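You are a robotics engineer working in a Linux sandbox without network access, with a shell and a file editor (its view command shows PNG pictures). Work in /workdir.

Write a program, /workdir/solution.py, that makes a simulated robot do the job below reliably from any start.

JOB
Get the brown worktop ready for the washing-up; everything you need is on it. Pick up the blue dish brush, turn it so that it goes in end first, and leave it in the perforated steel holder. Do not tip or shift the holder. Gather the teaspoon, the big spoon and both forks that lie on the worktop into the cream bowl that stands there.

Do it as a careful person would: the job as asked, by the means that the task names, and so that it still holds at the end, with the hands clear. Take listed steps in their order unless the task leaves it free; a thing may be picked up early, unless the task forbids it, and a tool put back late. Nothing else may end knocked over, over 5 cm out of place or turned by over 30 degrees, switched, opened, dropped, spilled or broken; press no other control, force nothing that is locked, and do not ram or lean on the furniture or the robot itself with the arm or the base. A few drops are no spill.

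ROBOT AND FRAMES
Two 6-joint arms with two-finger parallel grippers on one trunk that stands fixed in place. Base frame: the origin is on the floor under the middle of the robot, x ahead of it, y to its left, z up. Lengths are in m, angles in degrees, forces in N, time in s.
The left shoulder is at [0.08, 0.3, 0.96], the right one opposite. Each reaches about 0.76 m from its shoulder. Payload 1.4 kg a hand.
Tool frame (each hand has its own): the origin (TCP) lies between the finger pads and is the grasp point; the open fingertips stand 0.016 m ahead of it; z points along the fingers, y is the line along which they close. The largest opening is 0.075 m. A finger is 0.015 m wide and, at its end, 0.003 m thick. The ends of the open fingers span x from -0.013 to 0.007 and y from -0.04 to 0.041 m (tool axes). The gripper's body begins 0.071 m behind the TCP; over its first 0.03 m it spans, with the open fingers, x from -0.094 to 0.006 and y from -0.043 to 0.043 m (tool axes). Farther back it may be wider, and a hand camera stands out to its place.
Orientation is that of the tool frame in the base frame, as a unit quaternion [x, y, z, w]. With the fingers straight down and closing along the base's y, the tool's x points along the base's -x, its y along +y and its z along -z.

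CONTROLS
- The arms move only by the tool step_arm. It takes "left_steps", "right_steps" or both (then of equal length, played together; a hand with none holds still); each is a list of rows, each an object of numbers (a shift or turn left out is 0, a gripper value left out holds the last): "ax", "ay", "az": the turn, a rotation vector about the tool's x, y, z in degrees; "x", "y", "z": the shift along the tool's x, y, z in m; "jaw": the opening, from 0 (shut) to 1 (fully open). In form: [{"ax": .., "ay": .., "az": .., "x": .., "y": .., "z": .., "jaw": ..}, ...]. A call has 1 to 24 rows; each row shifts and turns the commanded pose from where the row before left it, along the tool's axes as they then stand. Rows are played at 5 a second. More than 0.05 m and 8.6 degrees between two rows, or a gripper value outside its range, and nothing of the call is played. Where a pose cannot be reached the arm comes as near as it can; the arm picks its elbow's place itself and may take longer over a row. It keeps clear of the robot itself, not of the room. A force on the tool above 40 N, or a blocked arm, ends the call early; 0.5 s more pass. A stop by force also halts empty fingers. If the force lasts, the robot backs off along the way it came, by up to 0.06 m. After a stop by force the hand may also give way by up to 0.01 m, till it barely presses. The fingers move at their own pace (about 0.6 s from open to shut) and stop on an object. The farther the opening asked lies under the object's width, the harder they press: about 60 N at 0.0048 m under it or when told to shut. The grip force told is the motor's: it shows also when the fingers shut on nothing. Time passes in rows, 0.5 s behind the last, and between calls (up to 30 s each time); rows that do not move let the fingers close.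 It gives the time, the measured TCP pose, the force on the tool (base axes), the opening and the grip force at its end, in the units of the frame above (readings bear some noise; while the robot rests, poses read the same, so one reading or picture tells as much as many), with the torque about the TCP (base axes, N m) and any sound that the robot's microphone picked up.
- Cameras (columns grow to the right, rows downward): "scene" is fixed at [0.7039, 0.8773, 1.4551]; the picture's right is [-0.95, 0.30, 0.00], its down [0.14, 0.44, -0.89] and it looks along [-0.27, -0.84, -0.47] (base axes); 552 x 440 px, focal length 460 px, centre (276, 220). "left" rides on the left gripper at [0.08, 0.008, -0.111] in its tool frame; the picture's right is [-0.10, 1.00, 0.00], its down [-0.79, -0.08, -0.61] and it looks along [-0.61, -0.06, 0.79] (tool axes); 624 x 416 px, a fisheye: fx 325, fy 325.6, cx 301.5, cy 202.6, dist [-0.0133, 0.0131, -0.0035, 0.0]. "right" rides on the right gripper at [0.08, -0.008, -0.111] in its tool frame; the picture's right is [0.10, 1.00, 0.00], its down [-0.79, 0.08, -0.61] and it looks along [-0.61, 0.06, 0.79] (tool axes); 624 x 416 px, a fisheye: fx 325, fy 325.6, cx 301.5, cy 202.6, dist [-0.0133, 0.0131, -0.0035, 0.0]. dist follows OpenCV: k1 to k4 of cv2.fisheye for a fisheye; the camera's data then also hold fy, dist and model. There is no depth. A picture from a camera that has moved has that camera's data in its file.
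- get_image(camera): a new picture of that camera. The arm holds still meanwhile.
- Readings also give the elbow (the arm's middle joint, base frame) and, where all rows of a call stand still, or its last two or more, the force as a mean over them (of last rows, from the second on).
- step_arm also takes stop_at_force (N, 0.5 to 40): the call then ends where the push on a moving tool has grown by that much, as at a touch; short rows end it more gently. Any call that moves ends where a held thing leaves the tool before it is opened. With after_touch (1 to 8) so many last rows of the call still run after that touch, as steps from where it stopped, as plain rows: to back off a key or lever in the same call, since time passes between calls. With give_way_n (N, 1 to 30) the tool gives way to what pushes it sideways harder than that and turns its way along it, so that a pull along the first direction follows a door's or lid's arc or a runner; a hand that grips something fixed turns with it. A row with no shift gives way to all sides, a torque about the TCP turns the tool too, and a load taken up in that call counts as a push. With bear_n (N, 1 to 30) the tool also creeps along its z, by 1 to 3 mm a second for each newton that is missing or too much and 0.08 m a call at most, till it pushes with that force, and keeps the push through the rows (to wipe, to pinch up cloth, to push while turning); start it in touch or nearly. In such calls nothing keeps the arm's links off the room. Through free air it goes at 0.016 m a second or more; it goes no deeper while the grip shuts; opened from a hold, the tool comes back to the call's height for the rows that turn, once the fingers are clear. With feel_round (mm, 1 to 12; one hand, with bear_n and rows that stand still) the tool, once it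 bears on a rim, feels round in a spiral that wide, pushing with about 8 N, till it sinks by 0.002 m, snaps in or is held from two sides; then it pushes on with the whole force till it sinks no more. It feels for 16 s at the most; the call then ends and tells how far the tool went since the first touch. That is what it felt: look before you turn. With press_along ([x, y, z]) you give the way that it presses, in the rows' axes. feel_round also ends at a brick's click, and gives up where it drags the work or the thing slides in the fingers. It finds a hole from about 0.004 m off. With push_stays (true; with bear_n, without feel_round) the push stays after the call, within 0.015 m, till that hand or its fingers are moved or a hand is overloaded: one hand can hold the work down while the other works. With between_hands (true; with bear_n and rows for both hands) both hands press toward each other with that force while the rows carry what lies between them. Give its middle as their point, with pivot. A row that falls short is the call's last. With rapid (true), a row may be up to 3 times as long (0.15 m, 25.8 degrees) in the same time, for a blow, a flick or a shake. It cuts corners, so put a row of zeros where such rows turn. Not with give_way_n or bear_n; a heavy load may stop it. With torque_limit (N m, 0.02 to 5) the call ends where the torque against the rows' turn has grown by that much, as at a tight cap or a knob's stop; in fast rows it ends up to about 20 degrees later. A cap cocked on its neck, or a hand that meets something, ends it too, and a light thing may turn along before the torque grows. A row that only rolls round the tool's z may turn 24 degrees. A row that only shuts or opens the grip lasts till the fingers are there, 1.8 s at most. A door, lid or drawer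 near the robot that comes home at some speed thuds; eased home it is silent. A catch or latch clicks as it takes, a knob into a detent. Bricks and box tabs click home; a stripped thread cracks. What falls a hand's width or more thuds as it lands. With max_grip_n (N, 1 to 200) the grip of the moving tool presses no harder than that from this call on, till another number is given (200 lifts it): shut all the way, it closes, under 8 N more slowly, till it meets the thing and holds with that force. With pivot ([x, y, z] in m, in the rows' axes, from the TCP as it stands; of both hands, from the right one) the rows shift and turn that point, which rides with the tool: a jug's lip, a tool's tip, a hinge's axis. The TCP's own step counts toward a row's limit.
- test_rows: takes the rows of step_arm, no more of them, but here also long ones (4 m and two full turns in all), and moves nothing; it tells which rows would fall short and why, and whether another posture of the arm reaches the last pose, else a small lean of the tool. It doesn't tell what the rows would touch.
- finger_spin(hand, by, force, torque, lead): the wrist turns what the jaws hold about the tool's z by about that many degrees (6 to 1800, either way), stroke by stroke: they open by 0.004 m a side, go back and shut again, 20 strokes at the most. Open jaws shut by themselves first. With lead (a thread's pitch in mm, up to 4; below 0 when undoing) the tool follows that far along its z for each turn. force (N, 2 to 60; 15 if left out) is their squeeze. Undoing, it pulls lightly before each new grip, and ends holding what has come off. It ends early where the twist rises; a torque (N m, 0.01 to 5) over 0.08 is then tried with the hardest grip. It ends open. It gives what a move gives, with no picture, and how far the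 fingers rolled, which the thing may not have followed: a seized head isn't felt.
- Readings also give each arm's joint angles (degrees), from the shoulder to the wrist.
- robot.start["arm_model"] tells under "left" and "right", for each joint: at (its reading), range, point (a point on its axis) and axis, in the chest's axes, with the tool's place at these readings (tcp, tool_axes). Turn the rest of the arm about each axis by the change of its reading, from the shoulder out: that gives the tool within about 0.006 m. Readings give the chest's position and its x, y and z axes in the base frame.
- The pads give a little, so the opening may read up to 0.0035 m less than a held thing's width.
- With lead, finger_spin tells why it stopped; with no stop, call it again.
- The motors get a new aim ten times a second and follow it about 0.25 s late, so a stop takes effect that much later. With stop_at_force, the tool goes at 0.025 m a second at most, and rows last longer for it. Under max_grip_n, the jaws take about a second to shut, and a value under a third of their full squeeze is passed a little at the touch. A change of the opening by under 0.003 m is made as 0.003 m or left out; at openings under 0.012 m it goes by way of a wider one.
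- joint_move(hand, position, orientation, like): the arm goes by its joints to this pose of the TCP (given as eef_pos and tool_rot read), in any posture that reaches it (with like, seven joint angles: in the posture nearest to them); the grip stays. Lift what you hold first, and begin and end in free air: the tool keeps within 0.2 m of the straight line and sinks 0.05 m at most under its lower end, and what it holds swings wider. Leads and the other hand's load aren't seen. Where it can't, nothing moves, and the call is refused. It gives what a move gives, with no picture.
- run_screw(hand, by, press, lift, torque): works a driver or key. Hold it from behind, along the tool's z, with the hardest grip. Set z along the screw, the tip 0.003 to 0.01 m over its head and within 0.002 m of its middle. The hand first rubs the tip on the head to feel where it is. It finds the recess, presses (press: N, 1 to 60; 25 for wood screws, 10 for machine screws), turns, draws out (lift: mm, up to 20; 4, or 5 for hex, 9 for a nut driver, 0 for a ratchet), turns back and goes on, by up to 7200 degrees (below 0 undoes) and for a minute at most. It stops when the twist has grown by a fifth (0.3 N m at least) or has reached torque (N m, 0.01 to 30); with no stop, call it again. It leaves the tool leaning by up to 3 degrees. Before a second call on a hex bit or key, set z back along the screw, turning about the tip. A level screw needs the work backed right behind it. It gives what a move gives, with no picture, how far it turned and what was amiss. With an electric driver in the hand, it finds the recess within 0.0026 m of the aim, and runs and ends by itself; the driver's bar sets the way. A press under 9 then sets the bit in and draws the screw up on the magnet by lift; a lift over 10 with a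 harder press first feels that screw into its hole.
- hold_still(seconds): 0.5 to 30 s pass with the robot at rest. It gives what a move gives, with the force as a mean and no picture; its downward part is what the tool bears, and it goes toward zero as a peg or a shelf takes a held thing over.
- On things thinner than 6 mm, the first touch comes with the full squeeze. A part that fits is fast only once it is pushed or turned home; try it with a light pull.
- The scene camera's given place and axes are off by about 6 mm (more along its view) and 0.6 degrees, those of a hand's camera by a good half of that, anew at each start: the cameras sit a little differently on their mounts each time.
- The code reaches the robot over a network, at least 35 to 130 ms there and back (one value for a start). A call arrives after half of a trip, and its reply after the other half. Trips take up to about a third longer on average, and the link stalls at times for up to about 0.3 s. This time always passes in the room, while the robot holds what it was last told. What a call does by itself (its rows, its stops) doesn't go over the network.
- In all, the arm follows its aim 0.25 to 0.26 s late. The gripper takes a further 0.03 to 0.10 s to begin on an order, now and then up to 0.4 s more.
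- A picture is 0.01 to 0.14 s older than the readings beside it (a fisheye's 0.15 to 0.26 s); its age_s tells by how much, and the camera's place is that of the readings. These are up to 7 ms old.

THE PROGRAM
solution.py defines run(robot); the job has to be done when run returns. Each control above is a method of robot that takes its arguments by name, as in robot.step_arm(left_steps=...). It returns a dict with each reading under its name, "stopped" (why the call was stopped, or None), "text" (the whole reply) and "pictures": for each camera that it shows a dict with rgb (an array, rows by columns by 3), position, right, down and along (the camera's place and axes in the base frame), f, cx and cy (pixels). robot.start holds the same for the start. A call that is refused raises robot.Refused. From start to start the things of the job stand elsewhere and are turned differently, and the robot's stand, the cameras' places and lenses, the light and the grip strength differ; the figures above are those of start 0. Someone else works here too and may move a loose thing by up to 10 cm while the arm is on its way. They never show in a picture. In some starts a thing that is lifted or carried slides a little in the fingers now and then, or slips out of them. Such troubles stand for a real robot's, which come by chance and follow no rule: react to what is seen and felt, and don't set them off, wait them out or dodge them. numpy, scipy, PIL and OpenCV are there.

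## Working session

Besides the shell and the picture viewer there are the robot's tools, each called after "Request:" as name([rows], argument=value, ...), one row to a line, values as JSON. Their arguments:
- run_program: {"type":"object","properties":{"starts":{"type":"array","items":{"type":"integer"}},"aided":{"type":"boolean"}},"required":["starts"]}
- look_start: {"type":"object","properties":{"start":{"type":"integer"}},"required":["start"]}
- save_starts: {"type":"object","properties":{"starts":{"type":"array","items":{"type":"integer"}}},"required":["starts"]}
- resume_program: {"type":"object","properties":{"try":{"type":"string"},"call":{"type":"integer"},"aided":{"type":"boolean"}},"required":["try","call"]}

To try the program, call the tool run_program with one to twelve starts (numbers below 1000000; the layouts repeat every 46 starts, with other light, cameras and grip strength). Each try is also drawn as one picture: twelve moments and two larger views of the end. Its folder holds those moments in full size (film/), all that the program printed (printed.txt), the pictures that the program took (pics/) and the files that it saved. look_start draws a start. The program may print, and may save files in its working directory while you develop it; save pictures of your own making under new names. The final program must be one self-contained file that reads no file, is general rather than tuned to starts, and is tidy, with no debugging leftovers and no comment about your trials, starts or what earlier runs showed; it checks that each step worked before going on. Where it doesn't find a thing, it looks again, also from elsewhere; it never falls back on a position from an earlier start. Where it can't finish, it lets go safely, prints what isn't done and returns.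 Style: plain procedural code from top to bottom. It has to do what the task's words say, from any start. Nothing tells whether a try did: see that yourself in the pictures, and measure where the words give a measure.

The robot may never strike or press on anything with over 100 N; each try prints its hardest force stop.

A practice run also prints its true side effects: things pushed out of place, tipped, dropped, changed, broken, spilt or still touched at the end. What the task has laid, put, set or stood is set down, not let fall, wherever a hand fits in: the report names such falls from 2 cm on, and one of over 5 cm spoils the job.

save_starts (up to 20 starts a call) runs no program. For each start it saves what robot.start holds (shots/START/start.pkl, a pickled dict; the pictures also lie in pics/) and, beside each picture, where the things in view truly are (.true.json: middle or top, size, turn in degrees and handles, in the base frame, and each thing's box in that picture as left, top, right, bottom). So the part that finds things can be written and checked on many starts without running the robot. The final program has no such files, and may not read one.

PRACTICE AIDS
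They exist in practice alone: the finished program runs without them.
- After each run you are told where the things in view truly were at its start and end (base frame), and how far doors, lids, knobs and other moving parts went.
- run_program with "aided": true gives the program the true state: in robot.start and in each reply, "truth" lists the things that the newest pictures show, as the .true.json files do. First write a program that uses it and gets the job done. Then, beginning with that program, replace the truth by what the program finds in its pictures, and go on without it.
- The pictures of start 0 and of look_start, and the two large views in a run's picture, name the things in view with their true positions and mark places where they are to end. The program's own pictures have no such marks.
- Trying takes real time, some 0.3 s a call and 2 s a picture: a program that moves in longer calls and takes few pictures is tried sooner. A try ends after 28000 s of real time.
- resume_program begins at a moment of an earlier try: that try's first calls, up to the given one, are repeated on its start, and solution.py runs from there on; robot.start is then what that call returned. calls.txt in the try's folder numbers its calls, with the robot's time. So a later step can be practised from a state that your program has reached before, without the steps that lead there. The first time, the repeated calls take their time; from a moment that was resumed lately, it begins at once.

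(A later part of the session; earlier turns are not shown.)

```bash
cd /workdir && cat dev/wrap.py dev/lib.py dev/mock.py dev/build.py dev/t_ov.py dev/t_slide.py dev/par.sh; ls runs | tail -30; ls runs/011_start3 runs/011_start3/pics | head -40
```

```text
# ================= development wrapper
import pickle, traceback, time, builtins
np.set_printoptions(precision=2, suppress=True, linewidth=170)
DEV = SimpleNamespace(log=[], truth=[], job=None, n=0, out=None, fric=[], aided=False)
TRUE_NAMES = {'dish brush': 'brush', 'cutlery holder': 'holder', 'spoon': 'big spoon'}
def say(*a):
    builtins.print(*a, file=DEV.out, flush=True)
def print(*a):
    say('[%d]' % DEV.n, *a)
    if not str(a[0]).startswith('The ') or 'NOT' in str(a[0]): builtins.print('[%d]' % DEV.n, *a)
class Spy:
    def __init__(s, r):
        s.r, s.start = r, r.start; s.Refused = r.Refused; DEV.truth = r.start.get('truth') or []; DEV.aided = bool(DEV.truth)
        DEV.log.append(('start', {}, s.pack(r.start)))
    def pack(s, r):
        r = dict(r); r['pictures'] = {c: dict(p, rgb=cv2.imencode('.png', p['rgb'])[1]) for c, p in (r.get('pictures') or {}).items()}; return r
    def __getattr__(s, n):
        def call(**k):
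            r = getattr(s.r, n)(**k); DEV.n += 1
            if r.get('truth') and n == 'get_image':
                new = [t for t in r['truth'] if 'centre' in t]; names = {t['name'] for t in new}
                DEV.truth = new + [t for t in DEV.truth if t['name'] not in names and 'centre' in t]
            if r.get('stopped'): say('   STOP call', DEV.n, r['stopped'])
            heard = [l for l in (r.get('text') or '').split('\n') if 'sound' in l.lower() or 'heard' in l.lower()]
            if heard: say('   SOUND call', DEV.n, heard)
            DEV.log.append((n, k, s.pack(r))); return r
        return call
def _near(t):
    c = [x for x in DEV.truth if TRUE_NAMES.get(x['name'], x['name']) == t.name and 'centre' in x]
    return min(c, key=lambda x: np.linalg.norm(np.array(x['centre']) - t.p)) if c else None
def report(job, key, t):
    c = _near(t); s = '   [%d] %-14s %.2f/%.2f' % (DEV.n, key, getattr(t, 'fit', 0), getattr(t, 'seen', 0))
    if SHAPES[t.name].stands:
        s += ' at %s' % (t.p[:2] * 1e3).round() + ('' if c is None else ' err %s' % ((t.p[:2] - c['centre'][:2]) * 1e3).round())
    else:
        s += ' at %s yaw %.0f tilt %.0f' % ((t.p * 1e3).round(), np.degrees(heading_of(t.R)), np.degrees(np.arccos(np.clip(t.R[2, 2], -1, 1))))
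        if c is not None: s += ' err %s true %s/%s' % (((t.p - c['centre']) * 1e3).round(), c.get('yaw'), c.get('tilt'))
    say(s)
def PEEK(job, hand, thing):
    if DEV.aided: job.robot.get_image(camera=hand)
    report(job, 'let go', thing)
def FRIC(job, hand, path, step):
    DEV.fric.append(np.r_[DEV.n, step, np.linalg.norm(forward(hand, path[-1])[0] - forward(hand, path[0])[0]) * 1e3, (forward(hand, joints(job, hand))[0] - forward(hand, path[-1])[0]) * 1e3, np.degrees(joints(job, hand) - path[-1])])
_run = run
def run(robot):
    t = time.time(); DEV.out = open('log.txt', 'w')
    try: _run(Spy(robot))
    except Exception: print(traceback.format_exc()[-1500:])
    print('calls', DEV.n, 'real %.0f s' % (time.time() - t), 'cpu %.0f' % time.process_time())
    pickle.dump(DEV.log, open('calls.pkl', 'wb'))
    if DEV.job is not None: pickle.dump(dict(errors=DEV.job.errors, things=DEV.job.things, fric=np.array(DEV.fric)), open('state.pkl', 'wb'))
import sys, glob, time, pickle, json, os
sys.path.insert(0,'/workdir/dev')
from rect import load, truth_of, gamma
exec(compile(''.join(open(f).read() for f in sorted(glob.glob('/workdir/src/*.py'))),'/workdir/dev/_all.py','exec'))
open('/workdir/dev/_all.py','w').write(''.join(open(f).read() for f in sorted(glob.glob('/workdir/src/*.py'))))
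np.set_printoptions(precision=2,suppress=True,linewidth=190)
RUNS=sorted(os.path.basename(d) for d in glob.glob('/workdir/runs/008_*'))
def show(ims,cols,name='a',scale=1):
    ims=list(ims)
    while len(ims)%cols: ims.append(ims[0]*0)
    m=np.vstack([np.hstack(ims[i:i+cols]) for i in range(0,len(ims),cols)])
    if scale!=1: m=cv2.resize(m,None,fx=scale,fy=scale,interpolation=cv2.INTER_AREA if scale<1 else cv2.INTER_CUBIC)
    cv2.imwrite(f'/workdir/view/{name}.png',m[...,::-1] if m.ndim==3 else m)
def job_of(run,cache=True):
    f=f'/workdir/runs/{run}/job.pkl'
    L=load(run)
    job=SimpleNamespace(views=[],matches=[],errors={h:ERROR_USUAL.copy() for h in SHOULDER_Y})
    if cache and os.path.exists(f): return pickle.load(open(f,'rb'))
    for e in L:
        if e['cam']!='scene': add_view(job,make_view(e['cam'],e['pic'],e['now']))
    calibrate(job,[.05,.03,.02,.01,.01,.005,.005,.003,.003,.002,.002,.002])
    pickle.dump(job,open(f,'wb')); return job
def grid(z,res=.00133,x0=.3,x1=.85,y0=-.6,y1=.65):
    X,Y=np.meshgrid(np.arange(x1,x0,-res),np.arange(y1,y0,-res),indexing='ij'); return np.stack([X,Y,z+0*X],-1)
def corners(t):
    s=np.array(t['size'])/2; g=np.array([[a,b,c] for a in(-1,1) for b in(-1,1) for c in(-1,1)])*s
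    return Rotation.from_euler('z',t['yaw'],degrees=True).apply(g)+t['centre']
def boxes(im,th,res=.00133):
    for t in th:
        c=corners(t)[[0,2,6,4]]; u=np.c_[(0.65-c[:,1])/res,(0.85-c[:,0])/res]
        cv2.polylines(im,[np.int32(u*16)],True,(0,255,0),1,cv2.LINE_AA,4)
    return im
def ch(view,img,G): return cv2.remap(np.where(view.open[...,None],img,np.nan).astype(np.float32),project(view,G),None,cv2.INTER_LINEAR,borderValue=(np.nan,)*4)
NAMES={'dish brush':'brush','cutlery holder':'holder','spoon':'big spoon'}
def err(th,t):
    c=[x for x in th if NAMES.get(x['name'],x['name'])==t.name]; c=min(c,key=lambda x:np.linalg.norm(x['centre'][:2]-t.p[:2]))
    if SHAPES[t.name].stands: return np.r_[(t.p[:2]-c['centre'][:2])*1e3,0,0]
    Rt=turn('z',np.radians(c['yaw'])); d=(t.p-c['centre'])@Rt*1e3
    return np.r_[d,(np.degrees(np.arctan2(t.R[1,0],t.R[0,0]))-c['yaw']+180)%360-180]
def fake_job(layout):
    job=SimpleNamespace(errors={h:ERROR_USUAL.copy() for h in SHOULDER_Y},things={},grips={},now={})
    for h,m in (('left',1),('right',-1)):
        p,R=forward(h,np.radians([20*m,-12,88,80,0,0])); job.now.update({h+'_eef_pos':p,h+'_tool_rot':Rotation.from_matrix(R).as_quat(),h+'_finger_gap':0})
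    for t in truth_of(layout):
        n=NAMES.get(t['name'],t['name'])
        if n in SHAPES: job.things[n if n not in job.things else 'other fork']=SimpleNamespace(name=n,p=np.r_[t['centre'][:2],TABLE_Z if SHAPES[n].stands else t['centre'][2]],R=STANDING if SHAPES[n].stands else turn('z',np.radians(t['yaw'])))
    return job
report=say=PEEK=FRIC=lambda *a:None
def calls(run):
    C=pickle.load(open(f'/workdir/runs/{run}/calls.pkl','rb'))
    for n,k,r in C:
        for p in r['pictures'].values(): p['rgb']=cv2.imdecode(p['rgb'],1)
    return C
def views_of(run):
    C=calls(run); st=pickle.load(open(f'/workdir/runs/{run}/state.pkl','rb')); V={}; now=None
    for i,(n,k,r) in enumerate(C):
        if n=='get_image':
            if k['camera']=='scene': continue
            v=make_view(k['camera'],r['pictures'][k['camera']],now); (v.axes,),(v.place,)=camera_poses([v],st['errors']); v.truth=r.get('truth'); v.now=now; V[i]=v
        else: now=r
    return V,st,C
def draw(v,t,col=(0,255,0),im=None):
    im=gamma(v.rgb).copy() if im is None else im
    P=outline_points(SHAPES[t.name],v,t.p[None],t.R)[0].reshape(2,-1,3).mean(0)
    for u in project(v,P): cv2.circle(im,np.int32(u),1,col,-1)
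    return im
def truth_things(v):
    return [SimpleNamespace(name=n,p=np.r_[t['centre'][:2],TABLE_Z if SHAPES[n].stands else t['centre'][2]],R=STANDING if SHAPES[n].stands else turn('z',np.radians(t['yaw'])),tilt=t['tilt']) for t in v.truth if 'centre' in t and t['centre'][2]>.8 for n in [NAMES.get(t['name'],t['name'])] if n in SHAPES]
"""Kinematic stand-in: smoke tests of the job's logic. usage: mock.py layout [events]; events: slip:KEY:N move:KEY:dx:dy miss:KEY slide:KEY"""
import sys,os,pickle; sys.path.insert(0,'/workdir/dev')
from rect import truth_of
os.makedirs(f'/tmp/mock{sys.argv[1]}',exist_ok=True); os.chdir(f'/tmp/mock{sys.argv[1]}')
exec(compile(open('/workdir/solution.py').read(),'/workdir/solution.py','exec'))
FRICTION*=0; S0=pickle.load(open('/workdir/shots/3/start.pkl','rb')); NM={'dish brush':'brush','cutlery holder':'holder','spoon':'big spoon'}
rng=np.random.default_rng(1); TEX=cv2.GaussianBlur(rng.random((800,800)).astype('f'),(0,0),2); TEX=1+(TEX-.5)*4
class Mock:
    class Refused(Exception): pass
    def __init__(s,l,ev):
        s.ev=[e.split(':') for e in ev]; s.th={}; s.held=None; s.gap=dict(left=.075,right=.075); s.pose={}; s.cam={}; s.count=0
        for t in truth_of(l):
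            n=NM.get(t['name'],t['name'])
            if n in SHAPES: s.th[n if n not in s.th else 'fork2']=SimpleNamespace(name=n,p=np.r_[t['centre'][:2],TABLE_Z if SHAPES[n].stands else t['centre'][2]],R=STANDING if SHAPES[n].stands else turn('z',np.radians(t['yaw'])))
        for h in s.gap:
            s.pose[h]=[np.array(S0[h+'_eef_pos']),Rotation.from_quat(S0[h+'_tool_rot']).as_matrix()]; v=s.cam[h]=make_view(h,S0['pictures'][h],S0)
            v.rays=sight_lines(v,np.stack(np.meshgrid(np.arange(624.),np.arange(416.)),-1).reshape(-1,2))
        s.start=s.read(); s.start['pictures']={h:s.pic(h) for h in s.gap}
    def true(s,h): return true_pose(h,inverse(h,*s.pose[h]),ERROR_USUAL)
    def read(s,stop=None):
        r=dict(stopped=stop,text='',pictures={},truth=[dict(name=t.name,centre=t.p,yaw=round(np.degrees(heading_of(t.R))),tilt=round(np.degrees(np.arccos(np.clip(t.R[2,2],-1,1))))) for t in s.th.values()])
        for h,(p,R) in s.pose.items(): r.update({h+'_eef_pos':p.copy(),h+'_tool_rot':Rotation.from_matrix(R).as_quat(),h+'_finger_gap':s.gap[h],h+'_contact_force':0,h+'_grasp_force':0})
        return r
    def pic(s,h):
        v=s.cam[h]; p,R=s.true(h); v.place,v.axes=p+R@v.mount_place,R@v.mount_axes; d=v.rays@v.axes.T
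        hit=v.place+d*((TABLE_Z-v.place[2])/np.minimum(d[:,2],-1e-3))[:,None]; m=np.float32(hit[:,:2]*500+400).reshape(416,624,2)
        im=np.uint8(np.clip(cv2.remap(TEX,m,None,1,borderValue=1)[...,None]*[70,45,43],0,255))
        for t in sorted(s.th.values(),key=lambda t:(t.name!='bowl',-np.linalg.norm(t.p-v.place))):
            sh=SHAPES[t.name]; ring=turn('z',np.linspace(0,6.28,40))@[1,0,0]
            if sh.stands: parts=[t.p+np.vstack([ring*sh.radius*(.6 if t.name=='bowl' else 1),ring*sh.radius+sh.height*UP])]; col=(200,190,160) if t.name!='holder' else (130,130,135)
            else:
                P=spine(t.name,sh.along); ring=turn('x',np.linspace(0,6.28,12))@[0,1,0]*[1,1,sh.roundness]; col=(30,50,170) if t.name=='brush' else (85,90,100)
                parts=[t.p+np.vstack([P[i]+ring*sh.half_width[i],P[i+1]+ring*sh.half_width[i+1]])@t.R.T for i in range(len(P)-1)]
            for q in parts:
                if (unit(q-v.place)@v.axes[:,2]).min()>0: cv2.fillConvexPoly(im,cv2.convexHull(np.int32(project(v,q)*16)),col,cv2.LINE_AA,4)
        p,R=s.pose[h]; A=R@v.mount_axes
        return dict(S0['pictures'][h],rgb=im,position=p+R@v.mount_place,right=A[:,0],down=A[:,1],along=A[:,2])
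    def drop(s,roll=0):
        h,k,g=s.held; s.held=None; t=s.th[k]; H,B=s.th['holder'],s.th['bowl']; end=t.p-.125*t.R[:,0]
        if k=='brush' and np.linalg.norm((end-H.p)[:2])<.07: (t.p,),(t.R,)=leaning_brush(H,np.zeros(1),unit(t.R[None,:2,0]))
        elif np.linalg.norm((t.p-B.p)[:2])<.06:
            for _ in range(9): c,r=thing_balls(t.name,t.p,t.R); t.p=t.p-UP*(distance_to(B,c,True)-r).min()
        else: z,R=at_rest(t.name,roll); t.p=np.r_[t.p[:2],z]; t.R=turn('z',heading_of(t.R))@R
    def step_arm(s,**k):
        (h,rows),=[(n[:-6],v) for n,v in k.items()]; assert len(rows)<=24
        for r in rows:
            p,R=s.pose[h]; d=np.array([r.get(a,0) for a in 'xyz']); w=np.radians([r.get('a'+a,0) for a in 'xyz']); assert np.linalg.norm(d)<.05 and np.linalg.norm(w)<.15
            s.pose[h]=[p+R@d,R@rotation(w)]; p,R=s.true(h)
            if 'jaw' in r:
                if s.held and s.held[0]==h and r['jaw']>.1: s.drop()
                s.gap[h]=r['jaw']*.075
                for key,t in s.th.items():
                    if r['jaw']==0 and not SHAPES[t.name].stands and distance_to(t,p[None])[0]<.009:
                        if ['miss',key] in s.ev: s.ev.remove(['miss',key]); continue
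                        s.held=(h,key,grip_of(t,p+.005*UP,R)); s.gap[h]=.017 if key=='brush' else .005; s.count=0
            for e in list(s.ev):
                if e[0]=='move' and np.linalg.norm(p-s.th[e[1]].p)<float((e+[.12])[4]): s.th[e[1]].p=s.th[e[1]].p+[float(e[2]),float(e[3]),0]; s.ev.remove(e); print('EVENT',e)
            if s.held and s.held[0]==h:
                _,key,g=s.held; s.count+=1; s.th[key].p,s.th[key].R=carried(p,R,g)
                for e in list(s.ev):
                    if e[1]==key and e[0]=='slide' and s.count==10: g.p=turn('y',float(e[2]))@g.p+[.012,0,0]; g.R=turn('y',float(e[2]))@g.R; s.ev.remove(e); print('EVENT',e)
                    if e[1]==key and e[0]=='slip' and s.count==int(e[2]): s.drop(np.pi); s.gap[h]=0; s.ev.remove(e); print('EVENT',e); return s.read('the thing left the tool')
        return s.read()
    def hold_still(s,seconds): return s.read()
    def get_image(s,camera): return dict(s.read(),pictures={camera:s.pic(camera)})
M=Mock(int(sys.argv[1]),sys.argv[2:]); run(M)
print({k:int(1e3*np.linalg.norm((t.p-M.th[VESSEL[t.name]].p)[:2])) for k,t in M.th.items() if t.name in VESSEL})
import glob, sys
s=''.join(open(f).read() for f in sorted(glob.glob('/workdir/src/*.py')))
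if 'final' in sys.argv: s=''.join(l for l in s.splitlines(True) if '# DBG' not in l)
else: s+=open('/workdir/dev/wrap.py').read()
open('/workdir/solution.py','w').write(s); compile(s,'solution.py','exec'); print(len(s.splitlines()),'lines')
from lib import *
ims=[]
for a in sys.argv[1:]:
    run,ids=a.split(':'); C=calls(run); st=pickle.load(open(f'/workdir/runs/{run}/state.pkl','rb'))
    for i in map(int,ids.split(',')):
        while C[i][0]!='get_image': i-=1
        h=C[i][1]['camera']; v=make_view(h,C[i][2]['pictures'][h],[c[2] for c in C[:i] if c[0]!='get_image'][-1]); (v.axes,),(v.place,)=camera_poses([v],st['errors']); v.truth=C[i][2].get('truth') or []
        im=gamma(v.rgb).copy()
        for t in truth_things(v):
            if t.tilt<5: draw(v,t,im=im)
        cv2.putText(im,f'{run[4:]} {i} {h} {np.degrees(v.q).round()}',(4,14),0,.5,(255,255,0)); ims.append(im)
show(ims,3)
from lib import *
for run in sys.argv[1:]:
    C=pickle.load(open(f'/workdir/runs/{run}/calls.pkl','rb')); E=pickle.load(open(f'/workdir/runs/{run}/state.pkl','rb'))['errors']; cur=None; now=None
    for i,(n,k,r) in enumerate(C):
        if n!='get_image': now=r
        h=[h for h in SHOULDER_Y if .0015<now[h+'_finger_gap']<.0195 and now[h+'_grasp_force']>30]
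        if not h:
            if cur: print(run[4:],cur[0],' '.join(cur[1])); cur=None
            continue
        h=h[0]; p,R=true_pose(h,inverse(h,np.array(now[h+'_eef_pos']),Rotation.from_quat(now[h+'_tool_rot']).as_matrix()),E[h])
        T=[t for t in r.get('truth') or [] if t['name'] in('fork','spoon','teaspoon','dish brush') and 'centre' in t and np.linalg.norm(t['centre']-p)<.09]
        if not T: continue
        t=min(T,key=lambda t:np.linalg.norm(t['centre']-p)); c=(t['centre']-p)@R*1e3; ax=unit(np.array(t['centre'])-t['handles'][0])@R
        s='%.0f,%.0f,%.0f/%.0f°'%(*c,np.degrees(np.arcsin(ax[2])))
        if cur is None: cur=[f"{t['name'][:5]} {h[0]} {i}",[],None]
        key=np.r_[c,np.degrees(np.arcsin(ax[2]))]
        if cur[2] is None or np.abs(key-cur[2]).max()>4: cur[1].append(f'[{i}] {s} g{now[h+"_finger_gap"]*1e3:.0f}'); cur[2]=key
export OMP_NUM_THREADS=1 OPENBLAS_NUM_THREADS=1
(python3 $1 $2 $3 > /tmp/o1 2>&1 & python3 $1 $3 $4 > /tmp/o2 2>&1; wait); cat /tmp/o1 /tmp/o2
002_start1
005_start0
006_start16
006_start2
006_start9
007_start20
007_start7
008_start46
008_start47
008_start49
008_start54
008_start55
008_start58
008_start59
008_start64
008_start68
008_start69
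008_start76
008_start77
009_start1
009_start3
010_start0
010_start1
010_start3
010_start5
011_start0
011_start1
011_start3
runs/011_start3:
all.pkl
calls.pkl
calls.txt
film
film.png
free.pkl
log.txt
pics
printed.txt
solution.py
state.pkl

runs/011_start3/pics:
000_left.json
000_left.png
000_right.json
000_right.png
000_scene.json
000_scene.png
010_left.json
010_left.png
014_left.json
014_left.png
017_left.json
017_left.png
021_left.json
021_left.png
025_left.json
025_left.png
028_left.json
028_left.png
032_left.json
032_left.png
035_left.json
035_left.png
041_right.json
041_right.png
045_right.json
045_right.png
```

View /workdir/start0/pics/000_scene.png

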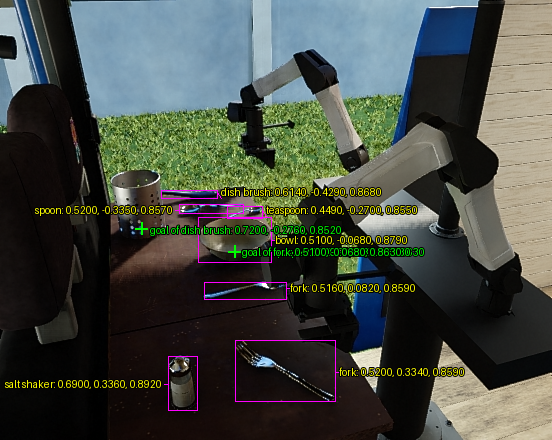

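```bash
cd /workdir && for r in 011_start3 011_start0; do echo == $r; grep -E "plan |gap|at grasp|STOP|Setback|let go| in  " runs/$r/log.txt | cut -c1-190 | head -60; done
```

```text
== 011_start3
   plan brush right 3 [ 0.06  0.26  0.01  0.03  1.25 -0.29  0.36  0.   -0.   -0.19  0.36  0.   -0.03] 0.0 0.0
   plan brush right 3 [ 0.06  0.38  0.01 -0.05  1.33 -0.39  0.33  0.    0.   -0.21  0.36  0.02 -0.02] 0.0 0.0
   at grasp [-0.33  0.78 -5.35] [-0.1, -0.4, 2.1]
   gap 0.0168 58.8 [1.5, -0.8, 2.0]
   [120] let go         0.00/0.00 at [ 591. -215.  973.] yaw 99 tilt 63 err [ 2. -7. -6.] true 97.0/63
   [126] brush in       0.37/0.70 at [ 605. -215.  959.] yaw 85 tilt 60 err [1. 0. 4.] true 98.0/47
   plan teaspoon right 0 [ 0.    0.08  0.   -0.01  5.24  0.23  0.18 -0.01  0.01  0.05] 0.0 0.0
   at grasp [ 0.78 -0.12 -3.18] [-0.6, 0.1, 1.8]
   gap 0.0046 58.6 [-3.3, -1.0, 0.5]
[173] Setback: the bowl doesn't show where it was.
[182] Setback: the right hand doesn't get where it should.
[187] Setback: the right hand doesn't get where it should.
   [195] let go         0.00/0.00 at [540.  -6. 858.] yaw 51 tilt 20 err [ -5. -24. -24.] true 57.0/63
   plan teaspoon left 0 [ 0.02  0.   -0.15  0.63  0.53  0.32 -0.58 -0.02 -0.01  0.1 ] 0.91 0.0
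[220] Setback: the teaspoon can't be reached where it lies.
   plan teaspoon left 3 [ 0.02  0.    0.14 -0.07  1.16  0.27 -0.37 -0.02 -0.01  0.06] 0.94 0.0
[223] Setback: the teaspoon can't be reached where it lies.
   plan teaspoon left 3 [ 0.02  0.    0.14 -0.06  0.88  0.23 -0.48 -0.02  0.    0.06] 0.75 0.0
[226] Setback: the teaspoon can't be reached where it lies.
   plan teaspoon left 3 [ 0.02 -0.    0.14 -0.06  0.52  0.19 -0.66 -0.   -0.03  0.06] 0.68 0.0
   plan teaspoon left 3 [ 0.02 -0.    0.16 -0.02  1.31  0.2  -0.47 -0.02 -0.    0.05] 0.77 0.0
[238] Setback: the teaspoon can't be reached where it lies.
   plan teaspoon left 3 [ 0.02  0.    0.14 -0.02  0.54  0.18 -0.46 -0.01  0.    0.05] 0.84 0.0
[241] Setback: the teaspoon can't be reached where it lies.
   plan big spoon right 0 [ 0.02  0.59  0.   -0.01  0.4   0.19 -0.04 -0.02 -0.01  0.06] 0.0 0.0
   at grasp [-0.93  1.96 -5.78] [-6.4, -0.4, 0.0]
   gap 0.0053 59.3 [-4.3, -1.0, 0.5]
[264] Setback: the bowl doesn't show where it was.
   [274] let go         0.00/0.00 at [540. -34. 857.] yaw 15 tilt 21 err [ -1.  -5. -12.] true 12.0/22
   [295] big spoon in   0.31/0.15 at [ 590. -106.  928.] yaw 52 tilt 5 err [ 47. -72.  71.] true 13.0/17
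   plan first fork left 0 [ 0.01 -0.01 -0.08  0.03  1.1   0.17 -0.4  -0.01 -0.02  0.06] 0.0 0.0
   at grasp [-0.83 -0.37 -6.52] [1.1, 0.2, 1.9]
   gap 0.0059 59.1 [0.2, 0.5, 1.8]
[318] Setback: the bowl doesn't show where it was.
   [325] let go         0.00/0.00 at [536. 143. 860.] yaw 18 tilt 28 err [-2. -1. -8.] true 18.0/30
   plan first fork left 0 [ 0.01  0.3  -0.    0.    0.42  0.15 -0.67 -0.02 -0.01  0.07] 0.01 0.0
   at grasp [ 0.36  0.04 -6.63] [0.6, 0.3, 2.5]
   gap 0.0059 59.2 [-4.9, 0.6, -0.2]
   [378] let go         0.00/0.00 at [ 556. -126.  914.] yaw 65 tilt 11 err [-1. -5. -6.] true 58.0/39
   [384] first fork in  0.30/0.53 at [558. -87. 924.] yaw 67 tilt 15 err [11. 57. 23.] true 64.0/25
   plan second fork left 3 [ 0.01  0.53  0.   -0.16  2.81  0.18  0.56  0.   -0.02  0.09] 1.05 0.0
[389] Setback: the second fork can't be reached where it lies.
   plan second fork left 3 [ 0.01  0.53  0.   -0.16  1.62  0.22 -0.46 -0.03 -0.02  0.09] 1.02 0.0
[392] Setback: the second fork can't be reached where it lies.
   plan second fork left 3 [ 0.01  0.54 -0.   -0.16  2.86  0.17  0.43  0.02 -0.01  0.07] 0.91 0.25
[395] Setback: the second fork can't be reached where it lies.
   plan second fork left 3 [ 0.01  0.54 -0.   -0.16  2.41  0.33 -0.1   0.02 -0.02  0.07] 0.79 0.1
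[398] Setback: the second fork can't be reached where it lies.
   plan second fork left 3 [ 0.01  0.54  0.   -0.16  2.36  0.38 -0.12  0.03 -0.    0.1 ] 0.73 0.14
[401] Setback: the second fork can't be reached where it lies.
   plan second fork left 3 [ 0.01  0.55 -0.   -0.13  2.74  0.25  0.25  0.   -0.02  0.09] 0.61 0.0
   at grasp [2.08 0.48 2.96] [-13.0, 4.3, -0.8]
   gap 0.005 58.6 [-1.7, 1.1, 0.0]
   STOP call 420 stopped in row 5 (left hand): the held thing left the tool; the commanded pose is now the measured one
[420] Setback: the second fork isn't in the fingers.
   plan second fork left 3 [ 0.01  0.62  0.23 -0.03  2.39  0.28  0.06  0.03 -0.01  0.07] 0.0 0.02
   at grasp [ 0.28  0.28 -6.17] [-5.4, 1.4, -0.3]
   gap 0.005 58.9 [-4.4, 1.7, 0.0]
[456] Setback: the bowl doesn't show where it was.
   [461] let go         0.00/0.00 at [540.  97. 860.] yaw 173 tilt 20 err [-3.  2. -4.] true 174.0/15
== 011_start0
   plan brush right 0 [ 0.05  0.55 -0.07 -0.02  0.36 -0.19  0.25 -0.   -0.    0.    0.35 -0.02 -0.03] 0.0 0.0
   at grasp [ 2.44 -1.32  2.78] [-12.9, 3.2, -2.6]
   gap 0.017 59.2 [2.0, 0.3, 0.4]
   [100] let go         0.00/0.00 at [ 699. -249.  971.] yaw 80 tilt 71 err [ 6. -5. -5.] true 84.0/68
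   [106] brush in       0.24/0.41 at [ 747. -252.  959.] yaw 38 tilt 106 err [34. -3.  4.] true 84.0/47
   plan teaspoon right 3 [ 0.    0.02  0.   -0.01 -2.32  0.23 -0.    0.01  0.01  0.05] 0.0 0.0
   at grasp [-0.63 -0.41 -0.71] [-1.5, 0.1, 5.0]
   gap 0.0047 60.2 [0.9, -0.4, 6.2]
[130] Setback: the bowl doesn't show where it was.
   [142] let go         0.00/0.00 at [ 538. -151.  861.] yaw -116 tilt 6 err [-3. -4. -2.] true -113.0/26
[190] Setback: the bowl is nowhere to be seen.
   [208] teaspoon in    0.29/0.55 at [ 529. -126.  888.] yaw 60 tilt 30 err [ 2. 25. 25.] true -112.0/11
   plan big spoon right 0 [ 0.    0.42  0.02 -0.04  0.1   0.19  0.02 -0.02 -0.    0.06] 0.0 0.0
   plan big spoon right 0 [ 0.02  0.15  0.28 -0.03  0.08  0.19  0.   -0.02 -0.    0.06] 0.0 0.0
   at grasp [ 0.59 -0.34 -1.05] [-0.6, -0.9, 2.3]
   gap 0.0056 60.3 [-3.3, -0.7, -0.3]
[240] Setback: the bowl doesn't show where it was.
   [250] let go         0.00/0.00 at [543.   3. 864.] yaw -19 tilt 15 err [-4. -4. -5.] true -21.0/35
   [308] big spoon in   0.31/0.30 at [602. -91. 908.] yaw 76 tilt 15 err [ 87. -90.  48.] true -36.0/4
   plan first fork left 3 [ 0.01  0.56 -0.    0.08  1.9   0.2  -0.14  0.01 -0.02  0.07] 0.0 0.0
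   at grasp [ 0.34 -0.99 -3.08] [-8.6, 4.0, 2.5]
   gap 0.0059 60.3 [-5.3, 1.8, 0.8]
[329] Setback: the bowl doesn't show where it was.
   [339] let go         0.00/0.00 at [543.   4. 867.] yaw 91 tilt 24 err [-2.  1. -5.] true 93.0/25
   plan first fork right 3 [-0.01 -0.    0.58  0.67  1.11  0.09 -0.97 -0.02 -0.01  0.08] 0.28 0.0
   at grasp [ 0.15 -1.79 -2.41] [-3.6, -3.3, -0.3]
   gap 0.0059 60.0 [-4.2, -2.6, 0.2]
[470] Setback: the bowl doesn't show where it was.
   [480] let go         0.00/0.00 at [532.  17. 859.] yaw -158 tilt 60 err [ -8. -63. -34.] true -133.0/86
[528] Setback: the bowl is nowhere to be seen.
   plan first fork right 3 [ 0.01  0.81  0.13  0.07  2.03  0.17 -0.06  0.01 -0.02  0.06] 0.0 0.0
   at grasp [ 2.13 -1.31  3.23] [-1.0, -1.2, 1.6]
   gap 0.0053 59.7 [-5.9, -4.3, -0.1]
[574] Setback: the bowl doesn't show where it was.
   [585] let go         0.00/0.00 at [539.  26. 864.] yaw -129 tilt 21 err [ 1. -7.  3.] true -122.0/19
   plan first fork right 3 [ 0.01  0.52  0.53 -0.07  1.42  0.13  0.16 -0.01 -0.02  0.07] 0.41 0.0
   at grasp [-2.36 -2.75 -1.23] [-1.2, -1.5, 4.0]
   gap 0.0059 60.4 [-1.4, 0.4, 2.0]
[668] Setback: the bowl doesn't show where it was.
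   [681] let go         0.00/0.00 at [ 542. -213.  865.] yaw -157 tilt 4 err [-4. -3. -3.] true -165.0/2
[729] Setback: the bowl is nowhere to be seen.
[774] Setback: the bowl is nowhere to be seen.
   plan first fork right 3 [-0.    0.28 -0.   -0.02  3.02  0.17  0.01  0.02 -0.    0.06] 0.0 0.0
   at grasp [-0.24  0.94  9.46] [-0.5, -0.8, 7.7]
   gap 0.0 45.4 [-3.5, -0.7, 6.2]
[807] Setback: the first fork isn't in the fingers.
   plan second fork left 3 [ 0.01 -0.47  0.01 -0.05  5.79  0.19 -0.95 -0.    0.04  0.09] 0.03 0.0
   at grasp [-0.77  1.22 -1.98] [0.6, 1.5, 4.9]
   gap 0.0068 60.1 [-1.3, 1.5, 1.7]
[832] Setback: the bowl doesn't show where it was.
   [840] let go         0.00/0.00 at [539.   0. 863.] yaw 72 tilt 29 err [ 1.  0. -6.] true 69.0/32
[888] Setback: the bowl is nowhere to be seen.
[933] Setback: the bowl is nowhere to be seen.
[978] Setback: the bowl is nowhere to be seen.
[1023] Setback: the bowl is nowhere to be seen.
[1068] Setback: the bowl is nowhere to be seen.
[1113] Setback: the bowl is nowhere to be seen.
[1158] Setback: the bowl is nowhere to be seen.
```

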